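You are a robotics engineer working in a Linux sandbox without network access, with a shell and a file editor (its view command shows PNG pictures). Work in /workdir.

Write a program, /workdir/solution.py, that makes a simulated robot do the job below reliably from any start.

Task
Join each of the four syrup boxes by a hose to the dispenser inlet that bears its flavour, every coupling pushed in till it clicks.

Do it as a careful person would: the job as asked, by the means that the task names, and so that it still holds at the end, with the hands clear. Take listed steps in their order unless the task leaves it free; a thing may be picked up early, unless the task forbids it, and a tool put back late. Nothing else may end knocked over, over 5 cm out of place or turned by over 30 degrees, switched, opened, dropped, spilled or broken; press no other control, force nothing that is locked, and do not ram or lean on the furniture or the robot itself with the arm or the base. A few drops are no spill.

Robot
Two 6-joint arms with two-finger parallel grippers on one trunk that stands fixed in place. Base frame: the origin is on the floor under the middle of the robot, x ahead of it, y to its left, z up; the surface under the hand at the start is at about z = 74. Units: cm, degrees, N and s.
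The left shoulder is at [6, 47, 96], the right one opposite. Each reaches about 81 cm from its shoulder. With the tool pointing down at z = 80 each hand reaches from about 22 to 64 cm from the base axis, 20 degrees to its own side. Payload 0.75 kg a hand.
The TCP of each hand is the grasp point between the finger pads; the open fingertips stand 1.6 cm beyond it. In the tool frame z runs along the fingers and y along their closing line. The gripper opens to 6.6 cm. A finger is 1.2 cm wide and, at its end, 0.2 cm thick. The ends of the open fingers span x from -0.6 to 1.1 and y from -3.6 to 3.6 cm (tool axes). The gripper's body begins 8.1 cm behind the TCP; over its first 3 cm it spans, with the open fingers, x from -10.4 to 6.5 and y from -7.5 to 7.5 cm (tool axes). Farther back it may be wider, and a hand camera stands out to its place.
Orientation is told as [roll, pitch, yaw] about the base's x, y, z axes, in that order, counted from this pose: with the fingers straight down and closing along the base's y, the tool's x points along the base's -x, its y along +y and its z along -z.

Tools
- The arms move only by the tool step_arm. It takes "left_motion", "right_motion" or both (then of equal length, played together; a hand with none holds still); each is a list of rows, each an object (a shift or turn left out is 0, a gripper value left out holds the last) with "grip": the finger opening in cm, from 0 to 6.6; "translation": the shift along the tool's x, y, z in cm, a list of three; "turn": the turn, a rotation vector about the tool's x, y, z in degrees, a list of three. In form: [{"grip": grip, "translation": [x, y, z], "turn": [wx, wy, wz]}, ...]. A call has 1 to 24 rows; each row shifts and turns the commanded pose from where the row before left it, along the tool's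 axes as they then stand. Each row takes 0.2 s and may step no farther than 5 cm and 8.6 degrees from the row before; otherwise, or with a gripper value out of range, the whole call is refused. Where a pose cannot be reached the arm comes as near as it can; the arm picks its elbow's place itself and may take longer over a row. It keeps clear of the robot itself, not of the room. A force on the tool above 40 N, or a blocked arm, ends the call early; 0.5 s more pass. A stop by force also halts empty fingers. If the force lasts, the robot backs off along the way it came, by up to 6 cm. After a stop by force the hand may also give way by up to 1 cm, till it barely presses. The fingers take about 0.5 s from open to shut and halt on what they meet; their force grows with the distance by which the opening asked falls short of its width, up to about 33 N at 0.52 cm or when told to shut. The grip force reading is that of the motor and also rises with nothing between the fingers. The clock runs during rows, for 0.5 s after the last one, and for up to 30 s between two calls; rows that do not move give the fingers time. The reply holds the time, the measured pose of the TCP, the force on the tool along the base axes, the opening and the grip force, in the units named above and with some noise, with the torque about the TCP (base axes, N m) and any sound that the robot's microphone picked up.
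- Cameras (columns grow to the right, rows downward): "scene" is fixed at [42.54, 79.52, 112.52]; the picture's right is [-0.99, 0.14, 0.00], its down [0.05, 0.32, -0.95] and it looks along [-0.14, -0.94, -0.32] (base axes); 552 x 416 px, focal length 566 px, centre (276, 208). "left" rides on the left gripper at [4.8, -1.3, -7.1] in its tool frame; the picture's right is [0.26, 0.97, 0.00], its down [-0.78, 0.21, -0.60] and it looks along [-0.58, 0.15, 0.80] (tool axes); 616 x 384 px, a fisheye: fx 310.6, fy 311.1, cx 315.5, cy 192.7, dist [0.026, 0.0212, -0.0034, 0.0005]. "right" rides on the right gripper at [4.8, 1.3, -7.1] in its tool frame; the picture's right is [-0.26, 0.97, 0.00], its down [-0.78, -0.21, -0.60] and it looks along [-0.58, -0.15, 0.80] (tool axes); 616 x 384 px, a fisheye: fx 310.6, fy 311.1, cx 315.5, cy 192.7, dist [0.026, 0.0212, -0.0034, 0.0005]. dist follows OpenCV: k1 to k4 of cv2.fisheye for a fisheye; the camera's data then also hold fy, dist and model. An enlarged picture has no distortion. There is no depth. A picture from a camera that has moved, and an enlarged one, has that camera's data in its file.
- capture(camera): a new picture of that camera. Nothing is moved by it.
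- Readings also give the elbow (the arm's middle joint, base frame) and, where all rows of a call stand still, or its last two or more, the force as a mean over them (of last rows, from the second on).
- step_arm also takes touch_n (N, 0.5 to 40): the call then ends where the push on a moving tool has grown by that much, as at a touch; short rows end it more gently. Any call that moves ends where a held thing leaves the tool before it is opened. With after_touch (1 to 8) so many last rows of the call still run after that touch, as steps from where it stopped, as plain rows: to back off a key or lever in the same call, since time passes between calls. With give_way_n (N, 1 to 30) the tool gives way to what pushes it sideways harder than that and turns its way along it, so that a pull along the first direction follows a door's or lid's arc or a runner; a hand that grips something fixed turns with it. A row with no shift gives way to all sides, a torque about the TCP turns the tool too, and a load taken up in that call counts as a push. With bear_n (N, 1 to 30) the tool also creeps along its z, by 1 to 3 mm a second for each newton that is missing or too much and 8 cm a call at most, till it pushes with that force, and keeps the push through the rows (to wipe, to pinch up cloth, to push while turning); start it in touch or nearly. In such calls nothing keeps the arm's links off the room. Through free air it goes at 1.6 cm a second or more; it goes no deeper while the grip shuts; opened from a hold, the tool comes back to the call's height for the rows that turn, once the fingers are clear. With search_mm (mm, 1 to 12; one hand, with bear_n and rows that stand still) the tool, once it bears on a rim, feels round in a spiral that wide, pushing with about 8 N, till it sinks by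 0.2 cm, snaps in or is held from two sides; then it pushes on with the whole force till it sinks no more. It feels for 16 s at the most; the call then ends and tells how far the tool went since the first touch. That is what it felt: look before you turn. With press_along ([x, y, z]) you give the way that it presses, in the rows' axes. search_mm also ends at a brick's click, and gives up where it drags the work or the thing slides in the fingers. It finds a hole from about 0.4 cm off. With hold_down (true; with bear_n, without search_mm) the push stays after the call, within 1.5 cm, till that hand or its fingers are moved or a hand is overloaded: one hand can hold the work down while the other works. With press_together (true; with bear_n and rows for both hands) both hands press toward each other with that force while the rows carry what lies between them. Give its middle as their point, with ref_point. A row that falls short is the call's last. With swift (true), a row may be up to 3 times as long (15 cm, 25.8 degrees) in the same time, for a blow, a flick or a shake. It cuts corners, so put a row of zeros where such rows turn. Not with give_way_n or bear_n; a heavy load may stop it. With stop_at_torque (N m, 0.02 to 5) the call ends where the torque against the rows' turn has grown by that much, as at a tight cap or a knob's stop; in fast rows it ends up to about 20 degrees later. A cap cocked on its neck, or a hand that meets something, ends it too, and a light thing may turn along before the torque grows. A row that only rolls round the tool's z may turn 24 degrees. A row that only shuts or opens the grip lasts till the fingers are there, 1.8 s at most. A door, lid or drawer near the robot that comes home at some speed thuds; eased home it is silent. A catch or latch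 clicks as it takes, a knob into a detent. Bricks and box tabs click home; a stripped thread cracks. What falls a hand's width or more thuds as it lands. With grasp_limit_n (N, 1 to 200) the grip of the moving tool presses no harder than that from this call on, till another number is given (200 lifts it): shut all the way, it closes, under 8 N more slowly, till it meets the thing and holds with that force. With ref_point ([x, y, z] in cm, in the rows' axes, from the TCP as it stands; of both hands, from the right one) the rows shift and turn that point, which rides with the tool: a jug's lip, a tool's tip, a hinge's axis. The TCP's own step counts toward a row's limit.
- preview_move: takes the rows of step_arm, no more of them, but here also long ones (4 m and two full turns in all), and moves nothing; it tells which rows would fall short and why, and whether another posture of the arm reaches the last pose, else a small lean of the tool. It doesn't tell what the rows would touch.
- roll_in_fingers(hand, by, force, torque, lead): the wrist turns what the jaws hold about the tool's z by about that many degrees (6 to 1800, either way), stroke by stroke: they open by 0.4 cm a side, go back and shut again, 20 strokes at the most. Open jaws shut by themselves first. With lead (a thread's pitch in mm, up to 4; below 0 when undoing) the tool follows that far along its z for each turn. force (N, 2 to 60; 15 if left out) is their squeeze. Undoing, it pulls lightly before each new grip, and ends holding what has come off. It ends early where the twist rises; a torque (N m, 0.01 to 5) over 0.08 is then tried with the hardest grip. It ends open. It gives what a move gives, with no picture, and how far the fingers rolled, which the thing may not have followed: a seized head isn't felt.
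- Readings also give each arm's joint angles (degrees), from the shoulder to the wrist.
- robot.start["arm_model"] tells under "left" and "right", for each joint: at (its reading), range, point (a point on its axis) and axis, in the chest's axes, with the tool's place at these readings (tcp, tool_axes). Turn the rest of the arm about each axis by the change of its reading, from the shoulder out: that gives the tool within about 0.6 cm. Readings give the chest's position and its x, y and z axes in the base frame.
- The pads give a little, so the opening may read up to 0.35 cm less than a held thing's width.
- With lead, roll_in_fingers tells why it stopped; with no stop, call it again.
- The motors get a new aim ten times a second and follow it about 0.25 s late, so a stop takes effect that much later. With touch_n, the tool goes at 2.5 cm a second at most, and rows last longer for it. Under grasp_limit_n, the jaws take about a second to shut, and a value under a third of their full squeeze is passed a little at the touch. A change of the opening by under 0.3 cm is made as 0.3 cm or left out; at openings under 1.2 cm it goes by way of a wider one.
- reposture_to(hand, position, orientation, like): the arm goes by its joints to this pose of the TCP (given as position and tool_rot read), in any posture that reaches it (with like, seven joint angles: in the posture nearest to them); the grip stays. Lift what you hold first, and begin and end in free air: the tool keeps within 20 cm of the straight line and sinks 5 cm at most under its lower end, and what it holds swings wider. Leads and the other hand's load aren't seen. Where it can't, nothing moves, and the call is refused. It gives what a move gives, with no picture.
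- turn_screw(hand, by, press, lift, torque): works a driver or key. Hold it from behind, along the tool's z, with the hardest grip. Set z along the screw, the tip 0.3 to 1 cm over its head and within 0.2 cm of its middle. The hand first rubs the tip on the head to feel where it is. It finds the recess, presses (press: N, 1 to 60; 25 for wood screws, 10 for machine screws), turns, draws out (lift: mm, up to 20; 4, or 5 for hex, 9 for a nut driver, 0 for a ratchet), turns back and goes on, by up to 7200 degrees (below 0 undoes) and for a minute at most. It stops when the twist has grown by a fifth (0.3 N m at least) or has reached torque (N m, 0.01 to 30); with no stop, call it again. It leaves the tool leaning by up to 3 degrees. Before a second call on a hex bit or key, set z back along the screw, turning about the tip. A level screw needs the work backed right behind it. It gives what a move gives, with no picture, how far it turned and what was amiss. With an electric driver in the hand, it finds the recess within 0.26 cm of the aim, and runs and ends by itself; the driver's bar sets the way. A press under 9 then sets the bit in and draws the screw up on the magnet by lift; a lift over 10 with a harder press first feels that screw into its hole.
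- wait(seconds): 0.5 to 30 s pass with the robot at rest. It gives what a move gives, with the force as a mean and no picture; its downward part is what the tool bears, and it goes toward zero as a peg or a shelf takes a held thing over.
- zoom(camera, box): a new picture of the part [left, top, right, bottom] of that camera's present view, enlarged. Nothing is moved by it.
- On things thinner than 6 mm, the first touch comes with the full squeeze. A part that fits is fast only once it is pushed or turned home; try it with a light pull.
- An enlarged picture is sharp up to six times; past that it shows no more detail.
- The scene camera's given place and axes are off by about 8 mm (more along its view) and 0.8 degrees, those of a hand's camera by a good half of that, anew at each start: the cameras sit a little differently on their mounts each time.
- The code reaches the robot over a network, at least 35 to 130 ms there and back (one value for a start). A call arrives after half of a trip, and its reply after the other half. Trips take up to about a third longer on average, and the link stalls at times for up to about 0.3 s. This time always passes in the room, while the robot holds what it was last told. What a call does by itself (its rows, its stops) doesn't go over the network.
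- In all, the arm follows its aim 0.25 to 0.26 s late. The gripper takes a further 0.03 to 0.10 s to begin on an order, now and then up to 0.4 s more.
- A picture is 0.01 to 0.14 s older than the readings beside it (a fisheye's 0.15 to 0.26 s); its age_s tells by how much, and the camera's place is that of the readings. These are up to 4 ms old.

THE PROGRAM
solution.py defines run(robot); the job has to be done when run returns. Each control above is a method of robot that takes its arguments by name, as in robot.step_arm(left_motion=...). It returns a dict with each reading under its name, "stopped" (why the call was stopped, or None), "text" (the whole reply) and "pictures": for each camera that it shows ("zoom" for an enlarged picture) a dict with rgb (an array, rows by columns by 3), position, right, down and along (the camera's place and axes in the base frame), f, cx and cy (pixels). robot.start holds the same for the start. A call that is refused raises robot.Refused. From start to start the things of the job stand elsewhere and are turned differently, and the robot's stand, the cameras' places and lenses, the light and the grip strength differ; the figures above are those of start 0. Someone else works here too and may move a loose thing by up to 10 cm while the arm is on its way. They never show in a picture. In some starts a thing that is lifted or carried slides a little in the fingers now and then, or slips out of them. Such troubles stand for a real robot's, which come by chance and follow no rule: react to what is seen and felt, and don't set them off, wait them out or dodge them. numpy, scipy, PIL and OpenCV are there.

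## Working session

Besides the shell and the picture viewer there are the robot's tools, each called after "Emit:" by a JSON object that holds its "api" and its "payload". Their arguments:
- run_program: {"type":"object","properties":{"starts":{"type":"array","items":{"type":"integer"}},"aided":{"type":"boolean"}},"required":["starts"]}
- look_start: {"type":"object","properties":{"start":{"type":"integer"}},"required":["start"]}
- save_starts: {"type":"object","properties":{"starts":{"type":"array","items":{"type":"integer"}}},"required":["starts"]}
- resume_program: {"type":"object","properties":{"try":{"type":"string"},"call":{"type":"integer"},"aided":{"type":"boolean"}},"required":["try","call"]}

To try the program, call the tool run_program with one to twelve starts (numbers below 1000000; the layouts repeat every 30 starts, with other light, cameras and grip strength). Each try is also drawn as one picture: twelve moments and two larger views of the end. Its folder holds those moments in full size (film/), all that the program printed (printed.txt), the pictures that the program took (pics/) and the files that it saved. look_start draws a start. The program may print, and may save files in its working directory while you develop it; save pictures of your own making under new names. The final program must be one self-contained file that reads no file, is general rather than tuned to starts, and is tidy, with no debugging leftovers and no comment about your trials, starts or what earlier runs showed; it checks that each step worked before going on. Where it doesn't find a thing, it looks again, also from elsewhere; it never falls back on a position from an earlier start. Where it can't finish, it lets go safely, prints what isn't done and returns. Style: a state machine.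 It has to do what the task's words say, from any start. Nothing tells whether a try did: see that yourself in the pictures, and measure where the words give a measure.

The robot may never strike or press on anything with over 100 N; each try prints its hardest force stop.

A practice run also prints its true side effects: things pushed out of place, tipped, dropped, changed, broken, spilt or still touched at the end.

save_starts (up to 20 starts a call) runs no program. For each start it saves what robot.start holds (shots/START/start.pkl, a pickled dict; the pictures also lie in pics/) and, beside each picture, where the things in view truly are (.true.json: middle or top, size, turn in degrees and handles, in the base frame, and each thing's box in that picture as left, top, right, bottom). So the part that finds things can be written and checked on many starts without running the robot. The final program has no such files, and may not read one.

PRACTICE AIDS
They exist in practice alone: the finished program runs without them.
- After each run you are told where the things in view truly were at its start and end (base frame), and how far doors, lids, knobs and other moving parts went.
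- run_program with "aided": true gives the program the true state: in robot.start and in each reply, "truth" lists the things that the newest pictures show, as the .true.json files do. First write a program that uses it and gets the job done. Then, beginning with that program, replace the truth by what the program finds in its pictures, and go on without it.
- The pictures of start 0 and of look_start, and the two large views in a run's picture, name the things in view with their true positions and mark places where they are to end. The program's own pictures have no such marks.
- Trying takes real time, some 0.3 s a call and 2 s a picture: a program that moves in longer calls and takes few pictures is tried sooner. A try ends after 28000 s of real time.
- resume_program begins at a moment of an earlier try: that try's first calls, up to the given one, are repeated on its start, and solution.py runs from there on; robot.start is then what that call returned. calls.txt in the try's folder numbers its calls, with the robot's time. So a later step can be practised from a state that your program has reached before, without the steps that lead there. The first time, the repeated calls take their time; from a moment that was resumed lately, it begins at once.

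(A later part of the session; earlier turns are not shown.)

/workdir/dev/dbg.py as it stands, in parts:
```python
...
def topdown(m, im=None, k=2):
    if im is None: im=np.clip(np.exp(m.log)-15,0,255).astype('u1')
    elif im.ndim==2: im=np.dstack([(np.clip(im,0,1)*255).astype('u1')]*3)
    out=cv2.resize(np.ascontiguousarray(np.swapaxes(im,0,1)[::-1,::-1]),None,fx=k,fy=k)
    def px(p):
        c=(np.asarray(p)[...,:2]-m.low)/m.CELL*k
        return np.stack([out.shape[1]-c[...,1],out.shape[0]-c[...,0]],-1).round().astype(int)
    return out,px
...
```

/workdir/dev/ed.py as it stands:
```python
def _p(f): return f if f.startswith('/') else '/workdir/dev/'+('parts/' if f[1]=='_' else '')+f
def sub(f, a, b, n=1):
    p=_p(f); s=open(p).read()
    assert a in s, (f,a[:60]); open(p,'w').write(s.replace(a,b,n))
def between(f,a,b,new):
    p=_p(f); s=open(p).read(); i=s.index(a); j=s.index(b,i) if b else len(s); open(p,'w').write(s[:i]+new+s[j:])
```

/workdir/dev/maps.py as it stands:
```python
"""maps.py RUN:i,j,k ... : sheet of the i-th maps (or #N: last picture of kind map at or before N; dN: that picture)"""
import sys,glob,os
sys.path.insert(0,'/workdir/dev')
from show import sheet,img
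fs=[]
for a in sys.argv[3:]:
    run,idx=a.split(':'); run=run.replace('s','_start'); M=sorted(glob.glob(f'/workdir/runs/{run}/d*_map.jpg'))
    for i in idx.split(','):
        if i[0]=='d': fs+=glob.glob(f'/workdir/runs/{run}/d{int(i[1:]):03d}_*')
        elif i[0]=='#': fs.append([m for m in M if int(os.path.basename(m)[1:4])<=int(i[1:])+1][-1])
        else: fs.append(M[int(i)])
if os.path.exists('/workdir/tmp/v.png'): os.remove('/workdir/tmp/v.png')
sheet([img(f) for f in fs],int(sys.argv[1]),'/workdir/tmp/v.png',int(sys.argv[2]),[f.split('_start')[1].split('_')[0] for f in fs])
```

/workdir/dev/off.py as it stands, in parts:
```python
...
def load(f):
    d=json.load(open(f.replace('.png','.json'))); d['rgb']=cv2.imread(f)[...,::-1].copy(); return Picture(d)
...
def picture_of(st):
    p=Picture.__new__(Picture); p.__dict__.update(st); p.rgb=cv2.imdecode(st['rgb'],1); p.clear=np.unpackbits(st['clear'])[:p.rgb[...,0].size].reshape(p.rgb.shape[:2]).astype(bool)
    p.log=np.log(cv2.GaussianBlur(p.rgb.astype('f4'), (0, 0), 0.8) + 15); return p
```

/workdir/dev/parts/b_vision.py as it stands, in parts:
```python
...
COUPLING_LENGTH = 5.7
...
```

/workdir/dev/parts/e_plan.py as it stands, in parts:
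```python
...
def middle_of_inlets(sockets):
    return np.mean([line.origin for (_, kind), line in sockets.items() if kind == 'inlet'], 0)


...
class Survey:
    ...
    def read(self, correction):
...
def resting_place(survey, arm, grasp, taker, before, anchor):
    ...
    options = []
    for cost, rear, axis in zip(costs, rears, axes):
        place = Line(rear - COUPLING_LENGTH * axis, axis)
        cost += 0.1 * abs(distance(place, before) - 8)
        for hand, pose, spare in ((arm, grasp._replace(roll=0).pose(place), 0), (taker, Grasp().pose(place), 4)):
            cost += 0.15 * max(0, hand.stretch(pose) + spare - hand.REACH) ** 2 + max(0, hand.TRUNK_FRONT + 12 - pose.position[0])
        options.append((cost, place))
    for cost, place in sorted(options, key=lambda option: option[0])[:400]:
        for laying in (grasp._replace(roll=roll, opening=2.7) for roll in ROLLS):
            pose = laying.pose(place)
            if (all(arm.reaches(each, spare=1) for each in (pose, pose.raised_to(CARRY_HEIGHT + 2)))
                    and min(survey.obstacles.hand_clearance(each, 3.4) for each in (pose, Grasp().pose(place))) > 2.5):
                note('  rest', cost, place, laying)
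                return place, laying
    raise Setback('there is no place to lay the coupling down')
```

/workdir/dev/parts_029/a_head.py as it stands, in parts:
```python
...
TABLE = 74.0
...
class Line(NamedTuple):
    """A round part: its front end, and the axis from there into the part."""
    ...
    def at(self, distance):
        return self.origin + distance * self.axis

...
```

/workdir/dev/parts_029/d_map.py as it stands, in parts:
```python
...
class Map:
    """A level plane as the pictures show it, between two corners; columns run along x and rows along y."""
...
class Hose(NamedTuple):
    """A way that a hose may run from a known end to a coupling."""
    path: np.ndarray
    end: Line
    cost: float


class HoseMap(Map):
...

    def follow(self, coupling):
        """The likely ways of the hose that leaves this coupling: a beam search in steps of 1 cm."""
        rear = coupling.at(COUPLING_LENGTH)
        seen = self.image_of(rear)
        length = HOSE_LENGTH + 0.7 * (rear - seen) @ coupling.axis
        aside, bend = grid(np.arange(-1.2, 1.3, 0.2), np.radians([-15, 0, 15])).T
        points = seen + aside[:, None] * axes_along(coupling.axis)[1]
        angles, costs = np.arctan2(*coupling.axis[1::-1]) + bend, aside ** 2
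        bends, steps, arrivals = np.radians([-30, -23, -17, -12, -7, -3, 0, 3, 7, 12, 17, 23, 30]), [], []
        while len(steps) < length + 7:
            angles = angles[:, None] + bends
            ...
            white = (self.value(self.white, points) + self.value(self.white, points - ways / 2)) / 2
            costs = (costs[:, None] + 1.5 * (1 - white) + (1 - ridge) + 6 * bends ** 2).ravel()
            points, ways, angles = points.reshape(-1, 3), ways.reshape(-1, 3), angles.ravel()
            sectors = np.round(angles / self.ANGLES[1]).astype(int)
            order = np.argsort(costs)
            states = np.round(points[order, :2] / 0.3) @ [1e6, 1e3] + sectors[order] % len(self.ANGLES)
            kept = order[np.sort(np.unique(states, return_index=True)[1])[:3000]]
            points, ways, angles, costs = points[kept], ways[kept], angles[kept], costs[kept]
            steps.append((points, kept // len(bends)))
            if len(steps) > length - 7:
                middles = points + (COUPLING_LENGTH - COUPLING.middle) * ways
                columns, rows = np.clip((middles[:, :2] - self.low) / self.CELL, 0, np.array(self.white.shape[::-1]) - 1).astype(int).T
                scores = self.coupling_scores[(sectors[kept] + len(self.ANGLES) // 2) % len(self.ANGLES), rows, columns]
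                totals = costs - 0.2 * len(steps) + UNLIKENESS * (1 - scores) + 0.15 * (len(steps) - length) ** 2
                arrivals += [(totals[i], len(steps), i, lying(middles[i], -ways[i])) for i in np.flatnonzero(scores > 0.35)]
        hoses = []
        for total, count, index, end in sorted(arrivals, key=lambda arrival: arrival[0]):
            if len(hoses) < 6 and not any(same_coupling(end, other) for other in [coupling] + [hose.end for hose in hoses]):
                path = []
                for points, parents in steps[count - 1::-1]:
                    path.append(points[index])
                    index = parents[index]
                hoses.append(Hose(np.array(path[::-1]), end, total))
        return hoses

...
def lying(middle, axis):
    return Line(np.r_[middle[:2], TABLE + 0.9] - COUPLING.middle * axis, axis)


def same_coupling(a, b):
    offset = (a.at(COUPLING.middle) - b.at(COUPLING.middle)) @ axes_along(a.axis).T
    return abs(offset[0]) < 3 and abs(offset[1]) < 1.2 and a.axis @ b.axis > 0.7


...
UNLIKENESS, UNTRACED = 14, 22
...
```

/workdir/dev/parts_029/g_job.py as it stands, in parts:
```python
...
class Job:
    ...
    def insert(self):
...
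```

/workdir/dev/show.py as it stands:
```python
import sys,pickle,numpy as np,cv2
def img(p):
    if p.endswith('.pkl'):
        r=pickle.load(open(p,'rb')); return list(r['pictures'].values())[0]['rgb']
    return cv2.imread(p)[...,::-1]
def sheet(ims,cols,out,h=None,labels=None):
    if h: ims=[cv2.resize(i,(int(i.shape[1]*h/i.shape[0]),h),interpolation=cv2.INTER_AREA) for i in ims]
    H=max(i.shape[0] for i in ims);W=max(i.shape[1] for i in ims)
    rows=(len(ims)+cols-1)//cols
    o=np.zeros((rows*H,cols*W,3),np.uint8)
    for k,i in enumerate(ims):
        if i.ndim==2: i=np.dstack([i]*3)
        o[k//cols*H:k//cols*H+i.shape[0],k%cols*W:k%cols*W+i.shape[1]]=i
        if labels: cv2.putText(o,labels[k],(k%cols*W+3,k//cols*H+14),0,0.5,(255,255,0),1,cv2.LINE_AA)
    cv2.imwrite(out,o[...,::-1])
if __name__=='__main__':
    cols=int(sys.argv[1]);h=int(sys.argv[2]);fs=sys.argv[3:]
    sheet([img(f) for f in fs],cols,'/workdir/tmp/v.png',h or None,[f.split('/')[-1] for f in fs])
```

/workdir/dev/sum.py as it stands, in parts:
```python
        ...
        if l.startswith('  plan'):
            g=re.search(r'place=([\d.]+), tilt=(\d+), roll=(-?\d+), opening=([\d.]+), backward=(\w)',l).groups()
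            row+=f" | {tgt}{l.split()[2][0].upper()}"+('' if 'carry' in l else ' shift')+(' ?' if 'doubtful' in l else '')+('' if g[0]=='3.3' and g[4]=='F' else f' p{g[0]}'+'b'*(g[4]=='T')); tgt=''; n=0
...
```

```bash
cd /workdir; for s in 1 3 4 5 10 11; do echo "== $s"; grep -E "plan|SETBACK|PLUGGED" runs/029_start$s/log.txt | sed -E 's/L\(\[([^]]*)\] \[[^]]*\]\)/[\1]/; s/Grasp\(place=/G(/; s/tilt=//; s/roll=//; s/opening=//; s/backward=//' | cut -c1-130; done
```

```text
== 1
  plan 3.17 left [33.66 -5.1  74.9 ] G(3.3, 25, 0, 3.4, False) carry  #3
PLUGGED ('lemon', 'box') #24
  plan 8.73 left [32.25 -1.32 74.9 ] G(3.3, 25, -10, 3.4, False) put_down  #25
  plan -17.40 right [36.04 -9.1  74.9 ] G(3.3, 25, 10, 3.4, False) carry  #31
PLUGGED ('lemon', 'inlet') #50
  plan 16.98 left [44.05 -3.45 74.9 ] G(3.3, 25, 18, 3.4, False) carry  #51
PLUGGED ('grape', 'box') #69
  plan 0.30 right [40.7  -3.19 74.9 ] G(3.3, 25, 10, 2.7, False) carry  #70
PLUGGED ('grape', 'inlet') #89
  plan 4.32 right [ 33.71 -24.44  74.9 ] G(3.3, 25, 0, 3.4, False) carry  #90
PLUGGED ('peach', 'box') #113
  plan 8.64 right [ 25.56 -19.48  74.9 ] G(3.3, 25, 10, 3.4, False) carry  #114
PLUGGED ('peach', 'inlet') #136
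  plan 15.02 right [ 47.59 -21.46  74.9 ] G(3.9, 35, -10, 3.4, False) carry  #137
PLUGGED ('mint', 'box') #156
  plan 8.10 right [ 42.32 -17.32  74.9 ] G(3.3, 25, -18, 3.4, False) carry  #157
SETBACK go_to_coupling the coupling is not where it was #160
  plan 16.08 right [ 49.54 -14.06  74.9 ] G(3.9, 25, -10, 3.4, False) carry  #161
SETBACK go_to_coupling the coupling is not where it was #164
  plan 16.86 right [ 43.05 -18.33  74.9 ] G(2.9, 25, -18, 3.4, False) carry  #165
SETBACK go_to_coupling the coupling is not where it was #168
  plan 13.30 right [ 46.34 -15.46  74.9 ] G(3.3, 25, -10, 3.4, False) carry  #169
SETBACK go_to_coupling the coupling is not where it was #172
  plan 13.31 right [ 45.27 -46.35  74.9 ] G(3.3, 25, 0, 3.4, False) carry  #173
SETBACK go_to_coupling the coupling is not where it was #176
  plan 27.60 right [ 49.36 -14.22  74.9 ] G(3.3, 25, -10, 2.7, False) carry  #177
SETBACK go_to_coupling the coupling is not where it was #180
  plan 17.88 right [ 43.14 -29.36  74.9 ] G(3.3, 35, 10, 3.4, False) carry  #181
SETBACK go_to_coupling the coupling is not where it was #184
  plan 27.78 right [ 50.72 -46.61  74.9 ] G(6.6, 25, -10, 3.4, False) put_down  #185
SETBACK go_to_coupling the coupling is not where it was #188
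== 3
  plan 5.87 left [51.95 13.18 74.9 ] G(3.3, 25, 0, 3.4, False) carry  #3
PLUGGED ('lemon', 'box') #23
  plan 17.06 left [52.88 21.2  74.9 ] G(3.3, 25, 0, 3.4, False) put_down  #24
  plan -11.34 right [ 41.84 -11.53  74.9 ] G(3.3, 25, 10, 3.4, False) carry  #29
SETBACK pick a finger has come down on something #33
  plan -0.43 left [41.84 -9.77 74.9 ] G(2.9, 35, 0, 3.4, False) carry  #34
PLUGGED ('lemon', 'inlet') #54
  plan 12.12 left [29.45 -9.38 74.9 ] G(3.9, 25, 0, 3.4, False) carry  #55
PLUGGED ('grape', 'box') #74
SETBACK choose no coupling can be grasped #75
SETBACK choose no coupling can be grasped #76
SETBACK choose no coupling can be grasped #77
  plan 38.87 right [54.9   2.84 74.9 ] G(6.6, 25, -10, 2.7, False) put_down  #78
SETBACK go_to_coupling the coupling is not where it was #81
  plan 23.15 right [55.81 -6.03 74.9 ] G(6.6, 25, 10, 3.4, False) put_down  #82
SETBACK go_to_coupling the coupling is not where it was #85
  plan 55.41 right [55.43  2.85 74.9 ] G(6.6, 25, -18, 2.7, False) put_down  #86
SETBACK go_to_coupling the coupling is not where it was #89
  plan 37.34 right [56.47 -5.89 74.9 ] G(6.6, 25, 10, 3.4, False) put_down  #90
SETBACK go_to_coupling the coupling is not where it was #93
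== 4
  plan 2.84 right [34.05  3.06 74.9 ] G(3.3, 25, 0, 3.4, False) carry  #3
PLUGGED ('peach', 'box') #23
  plan 2.87 right [27.65  4.72 74.9 ] G(3.3, 25, 10, 3.4, False) carry  #24
PLUGGED ('peach', 'inlet') #47
  plan 10.40 right [44.25 -1.87 74.9 ] G(3.3, 25, -10, 3.4, False) carry  #48
PLUGGED ('mint', 'box') #70
  plan 10.07 left [38.69  1.46 74.9 ] G(3.3, 25, -18, 3.4, False) carry  #71
PLUGGED ('mint', 'inlet') #93
  plan 9.65 left [32.01 15.97 74.9 ] G(3.3, 25, 0, 3.4, False) carry  #94
PLUGGED ('lemon', 'box') #113
SETBACK choose it is not clear which coupling ends the hose #114
  plan 39.50 left [30.96 29.33 74.9 ] G(3.3, 25, 0, 3.4, False) carry  #115
PLUGGED ('lemon', 'inlet') #138
  plan 31.94 left [41.21 40.65 74.9 ] G(3.3, 25, 10, 3.4, False) carry  #139
SETBACK go_to_coupling the coupling is not where it was #142
  plan 37.41 left [50.89 28.96 74.9 ] G(6.6, 25, 0, 3.4, False) put_down  #143
SETBACK pick stopped in row 3 (left hand): the force on the tool passed its limit at 41 N (the readings are from after the stop); 
  plan 39.74 left [50.91 42.7  74.9 ] G(6.6, 25, 10, 3.4, False) put_down  #148
SETBACK go_to_coupling the coupling is not where it was #151
  plan 27.88 left [24.72 25.05 74.9 ] G(3.3, 25, -10, 3.4, False) carry  #152
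SETBACK go_to_coupling the coupling is not where it was #155
  plan 28.51 left [21.99  4.01 74.9 ] G(3.3, 25, 0, 3.4, False) carry  #156
SETBACK go_to_coupling the coupling is not where it was #159
  plan 40.61 left [27.05 50.5  74.9 ] G(3.3, 25, 10, 3.4, True) put_down  #160
SETBACK go_to_coupling the coupling is not where it was #163
  plan 37.03 left [49.94  4.51 74.9 ] G(6.6, 25, 0, 3.4, False) put_down  #164
SETBACK go_to_coupling the coupling is not where it was #167
== 5
  plan 5.88 right [ 32.9  -11.27  74.9 ] G(3.3, 25, 0, 3.4, False) carry  #3
PLUGGED ('peach', 'box') #22
  plan 3.54 right [ 30.09 -11.24  74.9 ] G(3.3, 25, 10, 3.4, False) carry  #23
PLUGGED ('peach', 'inlet') #40
  plan 17.98 right [43.2 -9.8 74.9] G(3.3, 25, -18, 3.4, False) carry  #41
PLUGGED ('mint', 'box') #60
  plan 10.24 right [35.65 -5.56 74.9 ] G(3.3, 25, 10, 3.4, False) put_down  #61
  plan -5.15 left [43.21 10.79 74.9 ] G(3.3, 25, 0, 3.4, False) carry  #66
PLUGGED ('mint', 'inlet') #86
  plan 8.28 left [37.74 15.65 74.9 ] G(3.3, 25, -10, 3.4, False) carry  #87
SETBACK pick stopped in row 7 (left hand): the held thing left the tool; the commanded pose is now the measured one #91
  plan 7.73 left [36.79 15.95 74.9 ] G(3.9, 25, -10, 3.4, False) carry  #92
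PLUGGED ('lemon', 'box') #109
  plan 2.91 left [37.55 13.26 74.9 ] G(3.3, 25, -18, 3.4, False) carry  #110
PLUGGED ('lemon', 'inlet') #132
  plan 13.71 left [46.16  9.35 74.9 ] G(3.3, 35, 0, 3.4, False) carry  #133
PLUGGED ('grape', 'box') #153
  plan 12.84 left [35.06  6.38 74.9 ] G(3.9, 35, 0, 3.4, False) carry  #154
SETBACK go_to_coupling the coupling is not where it was #157
  plan 24.61 left [49.97 37.7  74.9 ] G(6.6, 25, 0, 3.4, False) put_down  #158
SETBACK go_to_coupling the coupling is not where it was #161
  plan 16.47 left [46.08 -0.55 74.9 ] G(3.3, 35, 10, 3.4, False) carry  #162
SETBACK go_to_coupling the coupling is not where it was #165
  plan 14.55 left [45.45 37.   74.9 ] G(3.3, 35, 0, 3.4, False) carry  #166
SETBACK go_to_coupling the coupling is not where it was #169
  plan 19.27 left [40.14  6.81 74.9 ] G(3.3, 35, 10, 3.4, False) carry  #170
PLUGGED ('grape', 'inlet') #194
== 10
  plan 5.26 left [29.05 -1.42 74.9 ] G(3.3, 25, 0, 3.4, False) carry  #3
PLUGGED ('lemon', 'box') #20
SETBACK choose no coupling can be grasped #21
SETBACK choose no coupling can be grasped #22
SETBACK choose no coupling can be grasped #23
SETBACK choose no coupling can be grasped #24
SETBACK choose no coupling can be grasped #25
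SETBACK choose no coupling can be grasped #26
SETBACK choose no coupling can be grasped #27
SETBACK choose no coupling can be grasped #28
== 11
  plan 3.76 right [38.   -3.52 74.9 ] G(3.3, 25, 0, 3.4, False) carry  #3
PLUGGED ('peach', 'box') #24
  plan 4.95 right [30.4  -5.06 74.9 ] G(3.3, 35, 10, 3.4, False) carry  #25
PLUGGED ('peach', 'inlet') #48
  plan 21.64 right [45.   -4.46 74.9 ] G(3.3, 25, 0, 3.4, False) carry  #49
PLUGGED ('mint', 'box') #68
  plan 12.10 right [50.55  0.22 74.9 ] G(3.3, 25, 0, 3.4, False) put_down  #69
SETBACK put_down stopped in row 4 (right hand): the arm was blocked; the commanded pose is now the measured one #74
  plan -3.24 right [39.15  8.34 74.9 ] G(3.3, 25, 0, 3.4, False) put_down  #75
  plan -7.06 right [32.26  9.24 74.9 ] G(3.3, 25, 0, 3.4, False) put_down  #80
  plan -11.90 left [38.   12.52 74.9 ] G(3.3, 25, -10, 3.4, False) carry  #85
PLUGGED ('mint', 'inlet') #102
  plan 3.23 left [41.64 21.65 74.9 ] G(3.3, 25, 0, 3.4, False) carry  #103
SETBACK insert the coupling does not click #157
  plan 4.39 left [36.95 12.1  74.9 ] G(3.3, 35, 0, 3.4, False) carry  #158
PLUGGED ('lemon', 'box') #179
  plan 7.40 left [39.05 13.28 74.9 ] G(3.3, 25, -10, 3.4, False) carry  #180
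PLUGGED ('lemon', 'inlet') #201
  plan 22.41 left [45.7  14.05 74.9 ] G(3.3, 25, 0, 3.4, False) carry  #202
PLUGGED ('grape', 'box') #220
  plan 6.85 left [51.54 16.62 74.9 ] G(3.9, 25, 0, 2.7, False) carry  #221
PLUGGED ('grape', 'inlet') #243
```

```bash
cd /workdir; python3 dev/maps.py 2 400 029s1:#137,#157 029s3:#55,#78 029s4:#115,#139 029s5:#133,#154
```

```text
(no output)
```

View /workdir/tmp/v.png

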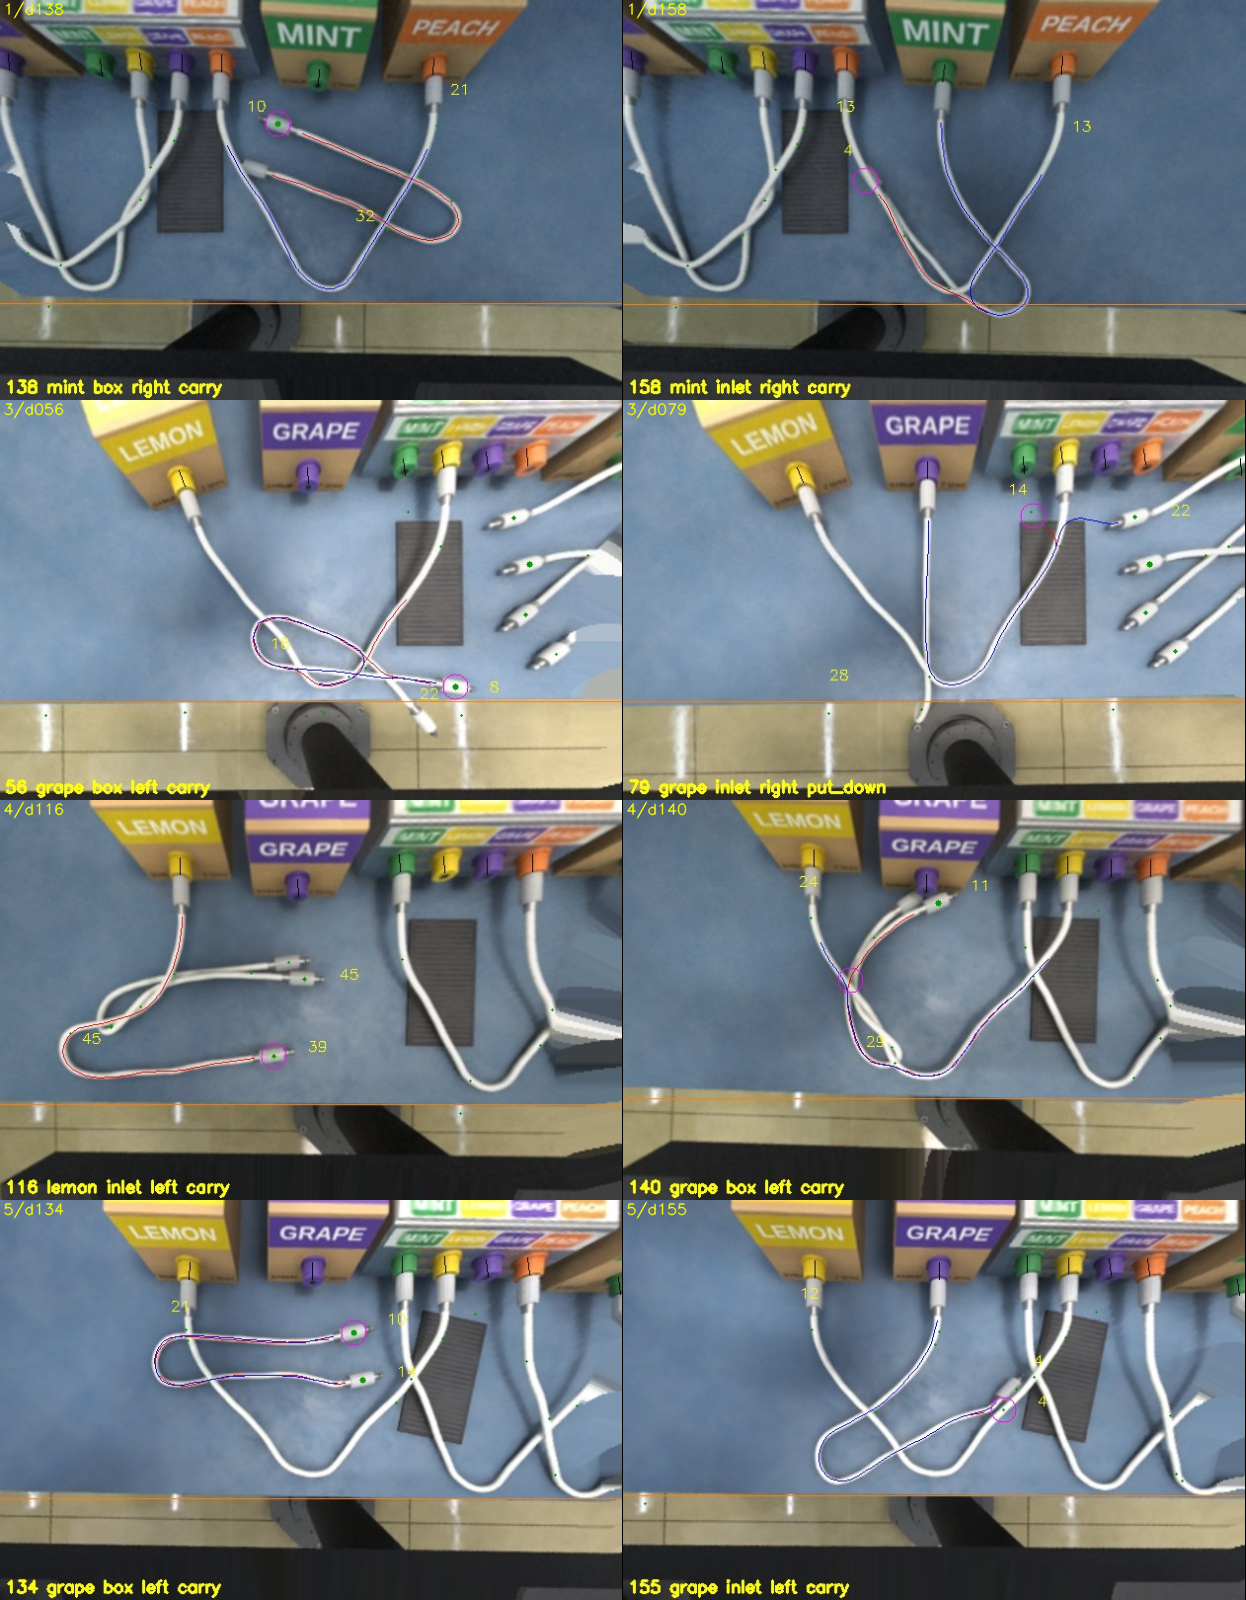

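```bash
cd /workdir; ls shots | head -40 | tr '\n' ' '; ls shots/0 shots/0/pics; python3 - <<'E'
import json,glob
for f in glob.glob('shots/0/pics/*.true.json')[:1]:
    d=json.load(open(f)); 
    T=d if isinstance(d,list) else d.get('things',d)
    for t in T: print({k:v for k,v in t.items() if k not in('box',)})
E
```

```text
0 1 10 11 12 13 14 15 16 17 18 19 2 20 21 22 23 24 25 26 27 28 29 3 4 5 6 7 8 9 shots/0:
pics
start.pkl

shots/0/pics:
000_left.json
000_left.png
000_left.true.json
000_right.json
000_right.png
000_right.true.json
000_scene.json
000_scene.png
000_scene.true.json
{'name': 'syrup hose', 'centre': [36.1, 21.2, 74.5], 'corners': [[32.1, 8.3, 74.9], [38.5, 7.9, 74.9], [39.1, 31.8, 74.4], [34.1, 32.2, 74.4]], 'top_z': 74.9}
{'name': 'hose coupling', 'centre': [31.9, 5.6, 74.9], 'size': [1.8, 1.8, 5.7], 'yaw': 175.0, 'tilt': 90, 'foot_top_z': [74.0, 75.8]}
{'name': 'hose coupling', 'centre': [38.3, 5.2, 74.9], 'size': [1.8, 1.8, 5.7], 'yaw': 173.0, 'tilt': 90, 'foot_top_z': [74.0, 75.8]}
{'name': 'syrup hose', 'centre': [46.3, 24.6, 74.5], 'corners': [[43.3, 35.4, 74.4], [43.6, 11.4, 74.9], [50.0, 11.6, 74.9], [48.4, 35.4, 74.4]], 'top_z': 74.9}
{'name': 'hose coupling', 'centre': [43.7, 8.7, 74.9], 'size': [1.8, 1.8, 5.7], 'yaw': -179.0, 'tilt': 90, 'foot_top_z': [74.0, 75.8]}
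{'name': 'hose coupling', 'centre': [50.1, 8.9, 74.9], 'size': [1.8, 1.8, 5.7], 'yaw': 179.0, 'tilt': 90, 'foot_top_z': [74.0, 75.8]}
{'name': 'syrup hose', 'centre': [41.1, -32.2, 74.5], 'corners': [[34.4, -20.4, 74.9], [41.7, -43.1, 74.4], [46.1, -42.9, 74.4], [40.6, -18.7, 74.9]], 'top_z': 74.9}
{'name': 'hose coupling', 'centre': [33.7, -17.9, 74.9], 'size': [1.8, 1.8, 5.7], 'yaw': -165.0, 'tilt': 90, 'foot_top_z': [74.0, 75.8]}
{'name': 'hose coupling', 'centre': [39.8, -16.1, 74.9], 'size': [1.8, 1.8, 5.7], 'yaw': -166.0, 'tilt': 90, 'foot_top_z': [74.0, 75.8]}
{'name': 'syrup hose', 'centre': [50.7, -34.6, 74.5], 'corners': [[45.4, -22.1, 74.9], [50.1, -45.5, 74.4], [54.5, -45.7, 74.4], [51.7, -21.0, 74.9]], 'top_z': 74.9}
{'name': 'hose coupling', 'centre': [45.0, -19.5, 74.9], 'size': [1.8, 1.8, 5.7], 'yaw': -171.0, 'tilt': 90, 'foot_top_z': [74.0, 75.8]}
{'name': 'hose coupling', 'centre': [51.3, -18.4, 74.9], 'size': [1.8, 1.8, 5.7], 'yaw': -173.0, 'tilt': 90, 'foot_top_z': [74.0, 75.8]}
{'name': 'drip mat', 'centre': [45.8, -4.6, 74.2], 'size': [9.0, 17.0, 0.4], 'yaw': -91.0, 'tilt': 0, 'foot_top_z': [74.0, 74.4]}
{'name': 'mint syrup box', 'centre': [66.0, -24.5, 79.7], 'size': [11.0, 23.2, 11.5], 'yaw': -89.0, 'tilt': 0, 'foot_top_z': [74.0, 85.5]}
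{'name': 'grape syrup box', 'centre': [67.9, 15.0, 79.7], 'size': [11.0, 23.2, 11.5], 'yaw': -90.0, 'tilt': 0, 'foot_top_z': [74.0, 85.5]}
{'name': 'peach syrup box', 'centre': [67.0, -40.4, 79.7], 'size': [11.0, 23.2, 11.5], 'yaw': -98.0, 'tilt': 0, 'foot_top_z': [74.0, 85.5]}
```

View /workdir/start0/pics/000_scene.png

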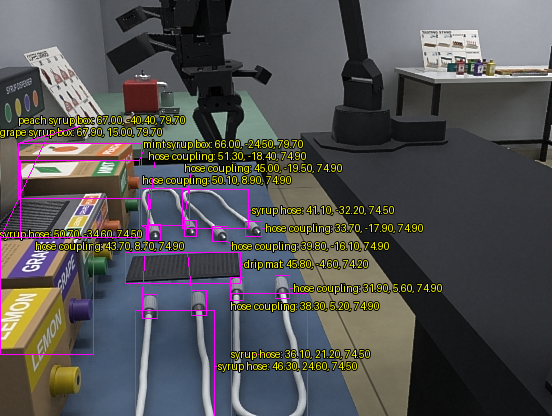

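```bash
cd /workdir; cat > tmp/t40.py <<'E'
exec(open('dev/off.py').read())
ims=[];names=[]
for st in range(12):
    fs=sorted(glob.glob(f'runs/029_start{st}/s*.pkl')); done=set(); row={}
    for f in fs:
        d=pickle.load(open(f,'rb'))
        if d['side'] in row: continue
        P=[picture_of(p) for p in d['pictures']]
        yd=middle_of_inlets({k:Line(*v) for k,v in d['known'].items()})
        lo,hi=((10,yd[1]),(66,yd[1]+100)) if d['side']>0 else ((10,yd[1]-100),(66,yd[1]))
        m=Map(P,lo,hi,TABLE+0.5); im,px=topdown(m,k=0.6)
        for y in range(0,101,20): cv2.line(im,px([10,yd[1]+y*d['side']]),px([14,yd[1]+y*d['side']]),(255,0,0),1)
        row[d['side']]=im[:167,:299]
    if len(row)==2: ims.append(np.hstack([row[1],row[-1]])); names.append(f'{st} yd={yd[1]:.0f}')
sheet(ims,2,'tmp/v.png',167,names)
E
python3 tmp/t40.py
```

```text
(no output)
```

View /workdir/tmp/v.png

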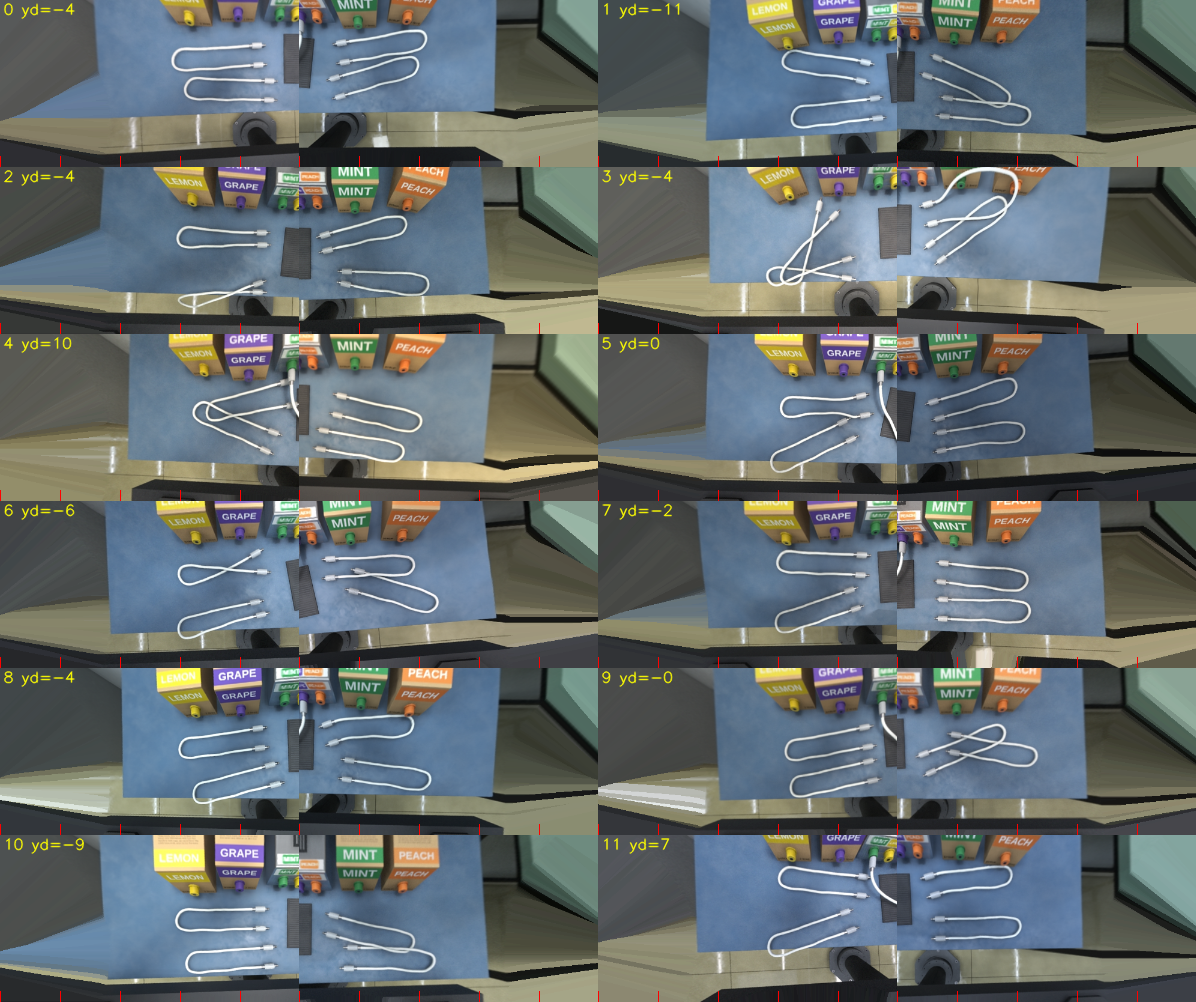

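```bash
cd /workdir; cat > tmp/t41.py <<'E'
import json,glob,numpy as np,cv2,sys
sys.path.insert(0,'dev')
from show import sheet
ims=[]
for st in range(30):
    T={}
    for f in glob.glob(f'shots/{st}/pics/*.true.json'):
        d=json.load(open(f)); L=d if isinstance(d,list) else d.get('things',d)
        for t in L: T[(t['name'],round(t['centre'][0]),round(t['centre'][1]))]=t
    disp=[t for t in T.values() if 'disp' in t['name']]
    mat=[t for t in T.values() if 'mat' in t['name']][0]
    bx=[t for t in T.values() if 'box' in t['name']]
    xf=disp[0]['centre'][0]-11.6 if disp else np.mean([b['centre'][0] for b in bx])-11.6; yd=disp[0]['centre'][1] if disp else mat['centre'][1]
    im=np.full((125,306,3),(70,100,140),'u1'); k=3
    px=lambda p:(int(153-(p[1]-yd)*k),int(20+(xf-p[0])*k))
    cv2.line(im,px([xf-30,99]),px([xf-30,-99]),(255,128,0),1); cv2.line(im,px([24,99]),px([24,-99]),(200,0,0),1)
    for b in bx:
        a=np.radians(b['yaw']+90); c=np.array(b['centre'][:2]); d=np.array([np.cos(a),np.sin(a)]); cv2.line(im,px(c-11.6*d),px(c),(200,160,100),4)
    cols=[(255,255,255),(255,255,0),(0,255,255),(255,150,255)]
    for i,h in enumerate([t for t in T.values() if t['name']=='syrup hose']):
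        K=np.array(h['corners']); ends=K[np.argsort(-K[:,2]+0.02*abs(K[:,1]-yd))[:2]]
        import itertools
        order=np.argsort(abs(K[:,1]-yd)); e=K[order[:2]]; b=K[order[2:]]
        if np.linalg.norm(e[0]-b[0])+np.linalg.norm(e[1]-b[1])>np.linalg.norm(e[0]-b[1])+np.linalg.norm(e[1]-b[0]): b=b[::-1]
        cv2.polylines(im,[np.array([px(p) for p in (e[0],b[0],b[1],e[1])])],False,cols[i%4],1,cv2.LINE_AA)
    for t in T.values():
        if 'coupling' in t['name']: cv2.circle(im,px(t['centre']),3,(255,255,255) if t['centre'][2]<75.1 else (255,0,0),-1)
    cv2.putText(im,f'xf{xf:.0f} yd{yd:.0f}',(110,12),0,.4,(255,255,255),1)
    ims.append(im)
sheet(ims,4,'tmp/v.png',125,[str(i) for i in range(30)])
E
python3 tmp/t41.py
```

```text
(no output)
```

View /workdir/tmp/v.png

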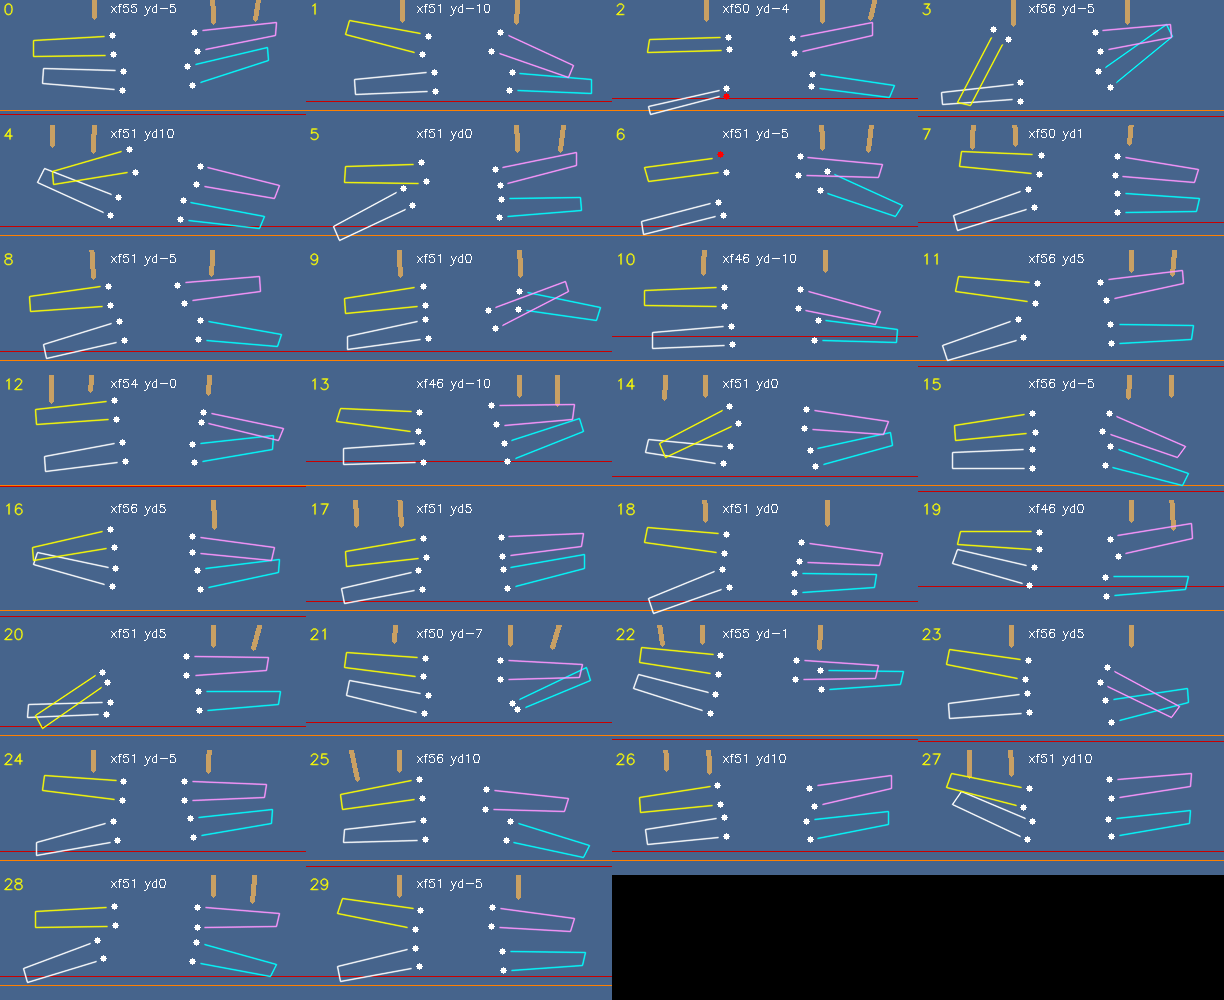

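```bash
cd /workdir; cat > tmp/t42.py <<'E'
import glob,re,numpy as np
R=[];D=[]
num=lambda s:[float(x) for x in re.findall(r'-?\d+\.?\d*',s)]
for f in glob.glob('runs/029*/log.txt')+glob.glob('runs/030*/log.txt'):
    L=open(f).read().split('\n')
    for i,l in enumerate(L):
        if l.startswith('  above') and L[i+1].startswith('  lying'):
            v=num(L[i+1]); d=np.array(v[:3]); a=np.array(v[3:6])
            if v[6]>0.75:
                left=np.cross([0,0,1],a); R.append([d@a,d@left,d[2]+3.1*a[2]])
R=np.array(R); print(len(R),'along,left,up mean',R.mean(0).round(2),'sd',R.std(0).round(2)); print(np.percentile(abs(R[:,1]),[50,90,98]).round(2),np.percentile(R[:,2],[2,10,50,90,98]).round(2))
E
python3 tmp/t42.py; grep -A14 "go_to_coupling" runs/029_start0/log.txt | head -34 | cut -c1-150; grep -h "laid" runs/029*/log.txt | head -8
```

```text
121 along,left,up mean [ 0.38 -0.06  0.05] sd [0.89 0.87 0.32]
[0.6  1.48 1.67] [-0.51 -0.32  0.02  0.44  0.85]
[36] go_to_coupling #4
  above 0 0 [-0.2 -1.6  0. ] 0.97 #4
  lying [-0.96  0.28 -0.16] [0.03 1.   0.02] 0.84 #6
[48] pick #6
  lying [-0.02 -0.01 -0.04] [0.04 1.   0.02] 0.85 #7
   down [0.01 0.03 2.42] [-5.7  6.   1.5] #7
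   down [-0.07  0.03  1.5 ] [-4.2  3.4  2.3] #7
   down [-0.04  0.03  0.47] [-5.   5.1  2.6] #7
   down [-0.31 -0.19  0.29] [-1.3  1.3  2.1] #7
   down [-0.3  -0.1   0.19] [ 1.8 -1.7  2.6] #7
  opening 1.65 #7
[61] carry #7
  fit L([55.14 28.65 78.44] [ 1.   -0.04  0.02]) 0.72 #8
  spot [ 0.63 -0.49  0.  ] L([55.14 28.65 78.44] [ 1.   -0.04  0.02]) #8
  held L([-2.43  0.03  2.2 ] [ 0.91  0.   -0.42]) 0.82 #9
--
[112] go_to_coupling #22
  above 0 0 [0.6 0.2 0. ] 0.74 #22
  lying [-0.72 -0.11 -0.05] [-0.36  0.93  0.01] 0.53 #24
[124] pick #24
  lying [ 0.02 -0.2  -0.1 ] [-0.35  0.93  0.02] 0.85 #25
   down [ 0.08 -0.5   2.34] [-3.3  5.7  1.5] #25
   down [ 0.03 -0.23  1.36] [-3.6  4.8  1.8] #25
   down [-0.15 -0.11  0.72] [-1.4  3.1  3.8] #25
   down [-0.2  -0.07  0.15] [-1.6  1.6  3.1] #25
   down [-0.2  -0.07  0.15] [-1.6  1.6  3.1] #25
  opening 1.65 #25
[135] put_down #25
  rest 0.95 L([ 36.6  -11.67  74.9 ] [-0.3   0.95  0.  ]) Grasp(place=3.3, tilt=25, roll=0, opening=2.7, backward=False) #25
  laid [-0.02 -0.02  0.59] #25
[142] release #25
--
[164] go_to_coupling #27
  above 0 0 [0.4 0.6 0. ] 0.72 #27
  laid [-0.02 -0.02  0.59] #25
  laid [ 0.02 -0.06  0.74] #87
  laid [-0.13 -0.08  0.23] #92
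  laid [-0.04  0.1   0.26] #97
  laid [-0.22 -0.04  0.4 ] #102
  laid [ 0.06 -0.12  1.06] #30
  laid [-0.17 -0.02  0.21] #79
  laid [-0.07  0.05  0.31] #84
```

```bash
cd /workdir; cp -r dev/parts dev/parts_030; cat > tmp/e1.py <<'E'
exec(open('dev/ed.py').read())
# ---- map
sub('d_map.py','''    """A way that a hose may run from a known end to a coupling."""''','''    """A way that a hose may run, in steps of 1 cm, to the coupling at its end."""''')
sub('d_map.py','''    def follow(self, coupling):
        """The likely ways of the hose that leaves this coupling: a beam search in steps of 1 cm."""
''','''    def follow(self, coupling, edge):
        """The likely ways of the hose that leaves this coupling, by a beam search; some hang over the table's edge."""
''')
sub('d_map.py','''            steps.append((points, kept // len(bends)))
''','''            steps.append((points, kept // len(bends)))
            for i in np.flatnonzero((points[:, 0] < edge - 2.5) & (ways[:, 0] < -0.5))[:int(len(steps) < length)]:
                end = lying(points[i] - (length + 2.6 - len(steps)) * X, X)
                arrivals.append((costs[i] - 0.2 * len(steps) + UNLIKENESS, len(steps), i, end))
''')
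sub('d_map.py','''            if len(hoses) < 6 and not any(same_coupling(end, other) for other in [coupling] + [hose.end for hose in hoses]):
''','''            if len(hoses) < 6 and not any(same_coupling(end, other) for other in [coupling] + [hose.end for hose in hoses]):
''')
sub('d_map.py','''def same_coupling(a, b):
''','''def untraced(coupling):
    """The first stretch of a coupling's hose, taken to be straight."""
    return Hose(coupling.at(COUPLING_LENGTH + np.arange(6, 0, -1)[:, None]), coupling, UNTRACED)


def same_coupling(a, b):
''')
E
sed -n '/def follow(self, coupling/,/return hoses/p' dev/parts/d_map.py | head -5; cat tmp/t23.py
```

```text
    def follow(self, coupling):
        """The likely ways of the hose that leaves this coupling: a beam search in steps of 1 cm."""
        rear = coupling.at(COUPLING_LENGTH)
        seen = self.image_of(rear)
        length = HOSE_LENGTH + 0.7 * (rear - seen) @ coupling.axis
exec(open('dev/off.py').read())
A=arms_of(3)
for yd in (-11,0,11):
  for side in (1,-1):
    arm=A[side]; print(yd,side,[[int(arm.reaches(Pose(np.array([x,yd+y*side,z])-ax@arm.camera,ax))) for ax in [turn(-p*Y)@hand_axes(heading(np.radians(-15*side)),0) for p in np.radians([-31,-17,25])]] for x,y,z in [(31, 19, 109), (34, 24, 108), (28, 14, 108), (28, 24, 110)]])
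ims=[]
for f,key,spare in (('027_start8/s132',None,0),('027_start14/s153',None,0),('027_start3/s004',None,0),('027_start27/s116',('peach','box'),1),('027_start27/s121',('peach','box'),1),('027_start22/s174',('mint','box'),0),('027_start3/s022',('lemon','box'),1),('027_start27/s132',('peach','box'),1)):
    s=survey_of(f'runs/{f}.pkl'); t=time.time(); e=s.far_ends(key,None,spare) if key else s.first_ends(); print(f,[round(float(c),1) for c,_ in e[:4]],len(s.own()),f'{time.time()-t:.1f}s',s.empty_sockets())
    im=draw_survey(s,_kept['ends'],e[0][1]); 
    if key:
        t=time.time(); pl,g=resting_place(s,A[s.side],Grasp(),A[-s.side],e[0][1],s.plugged[key]); px=topdown(s.map,k=1.5)[1]; cv2.arrowedLine(im,px(pl.at(5.7)),px(pl.origin),(0,255,255),2); print(time.time()-t)
    ims.append(im)
sheet(ims,4,'tmp/v.png',330)
```

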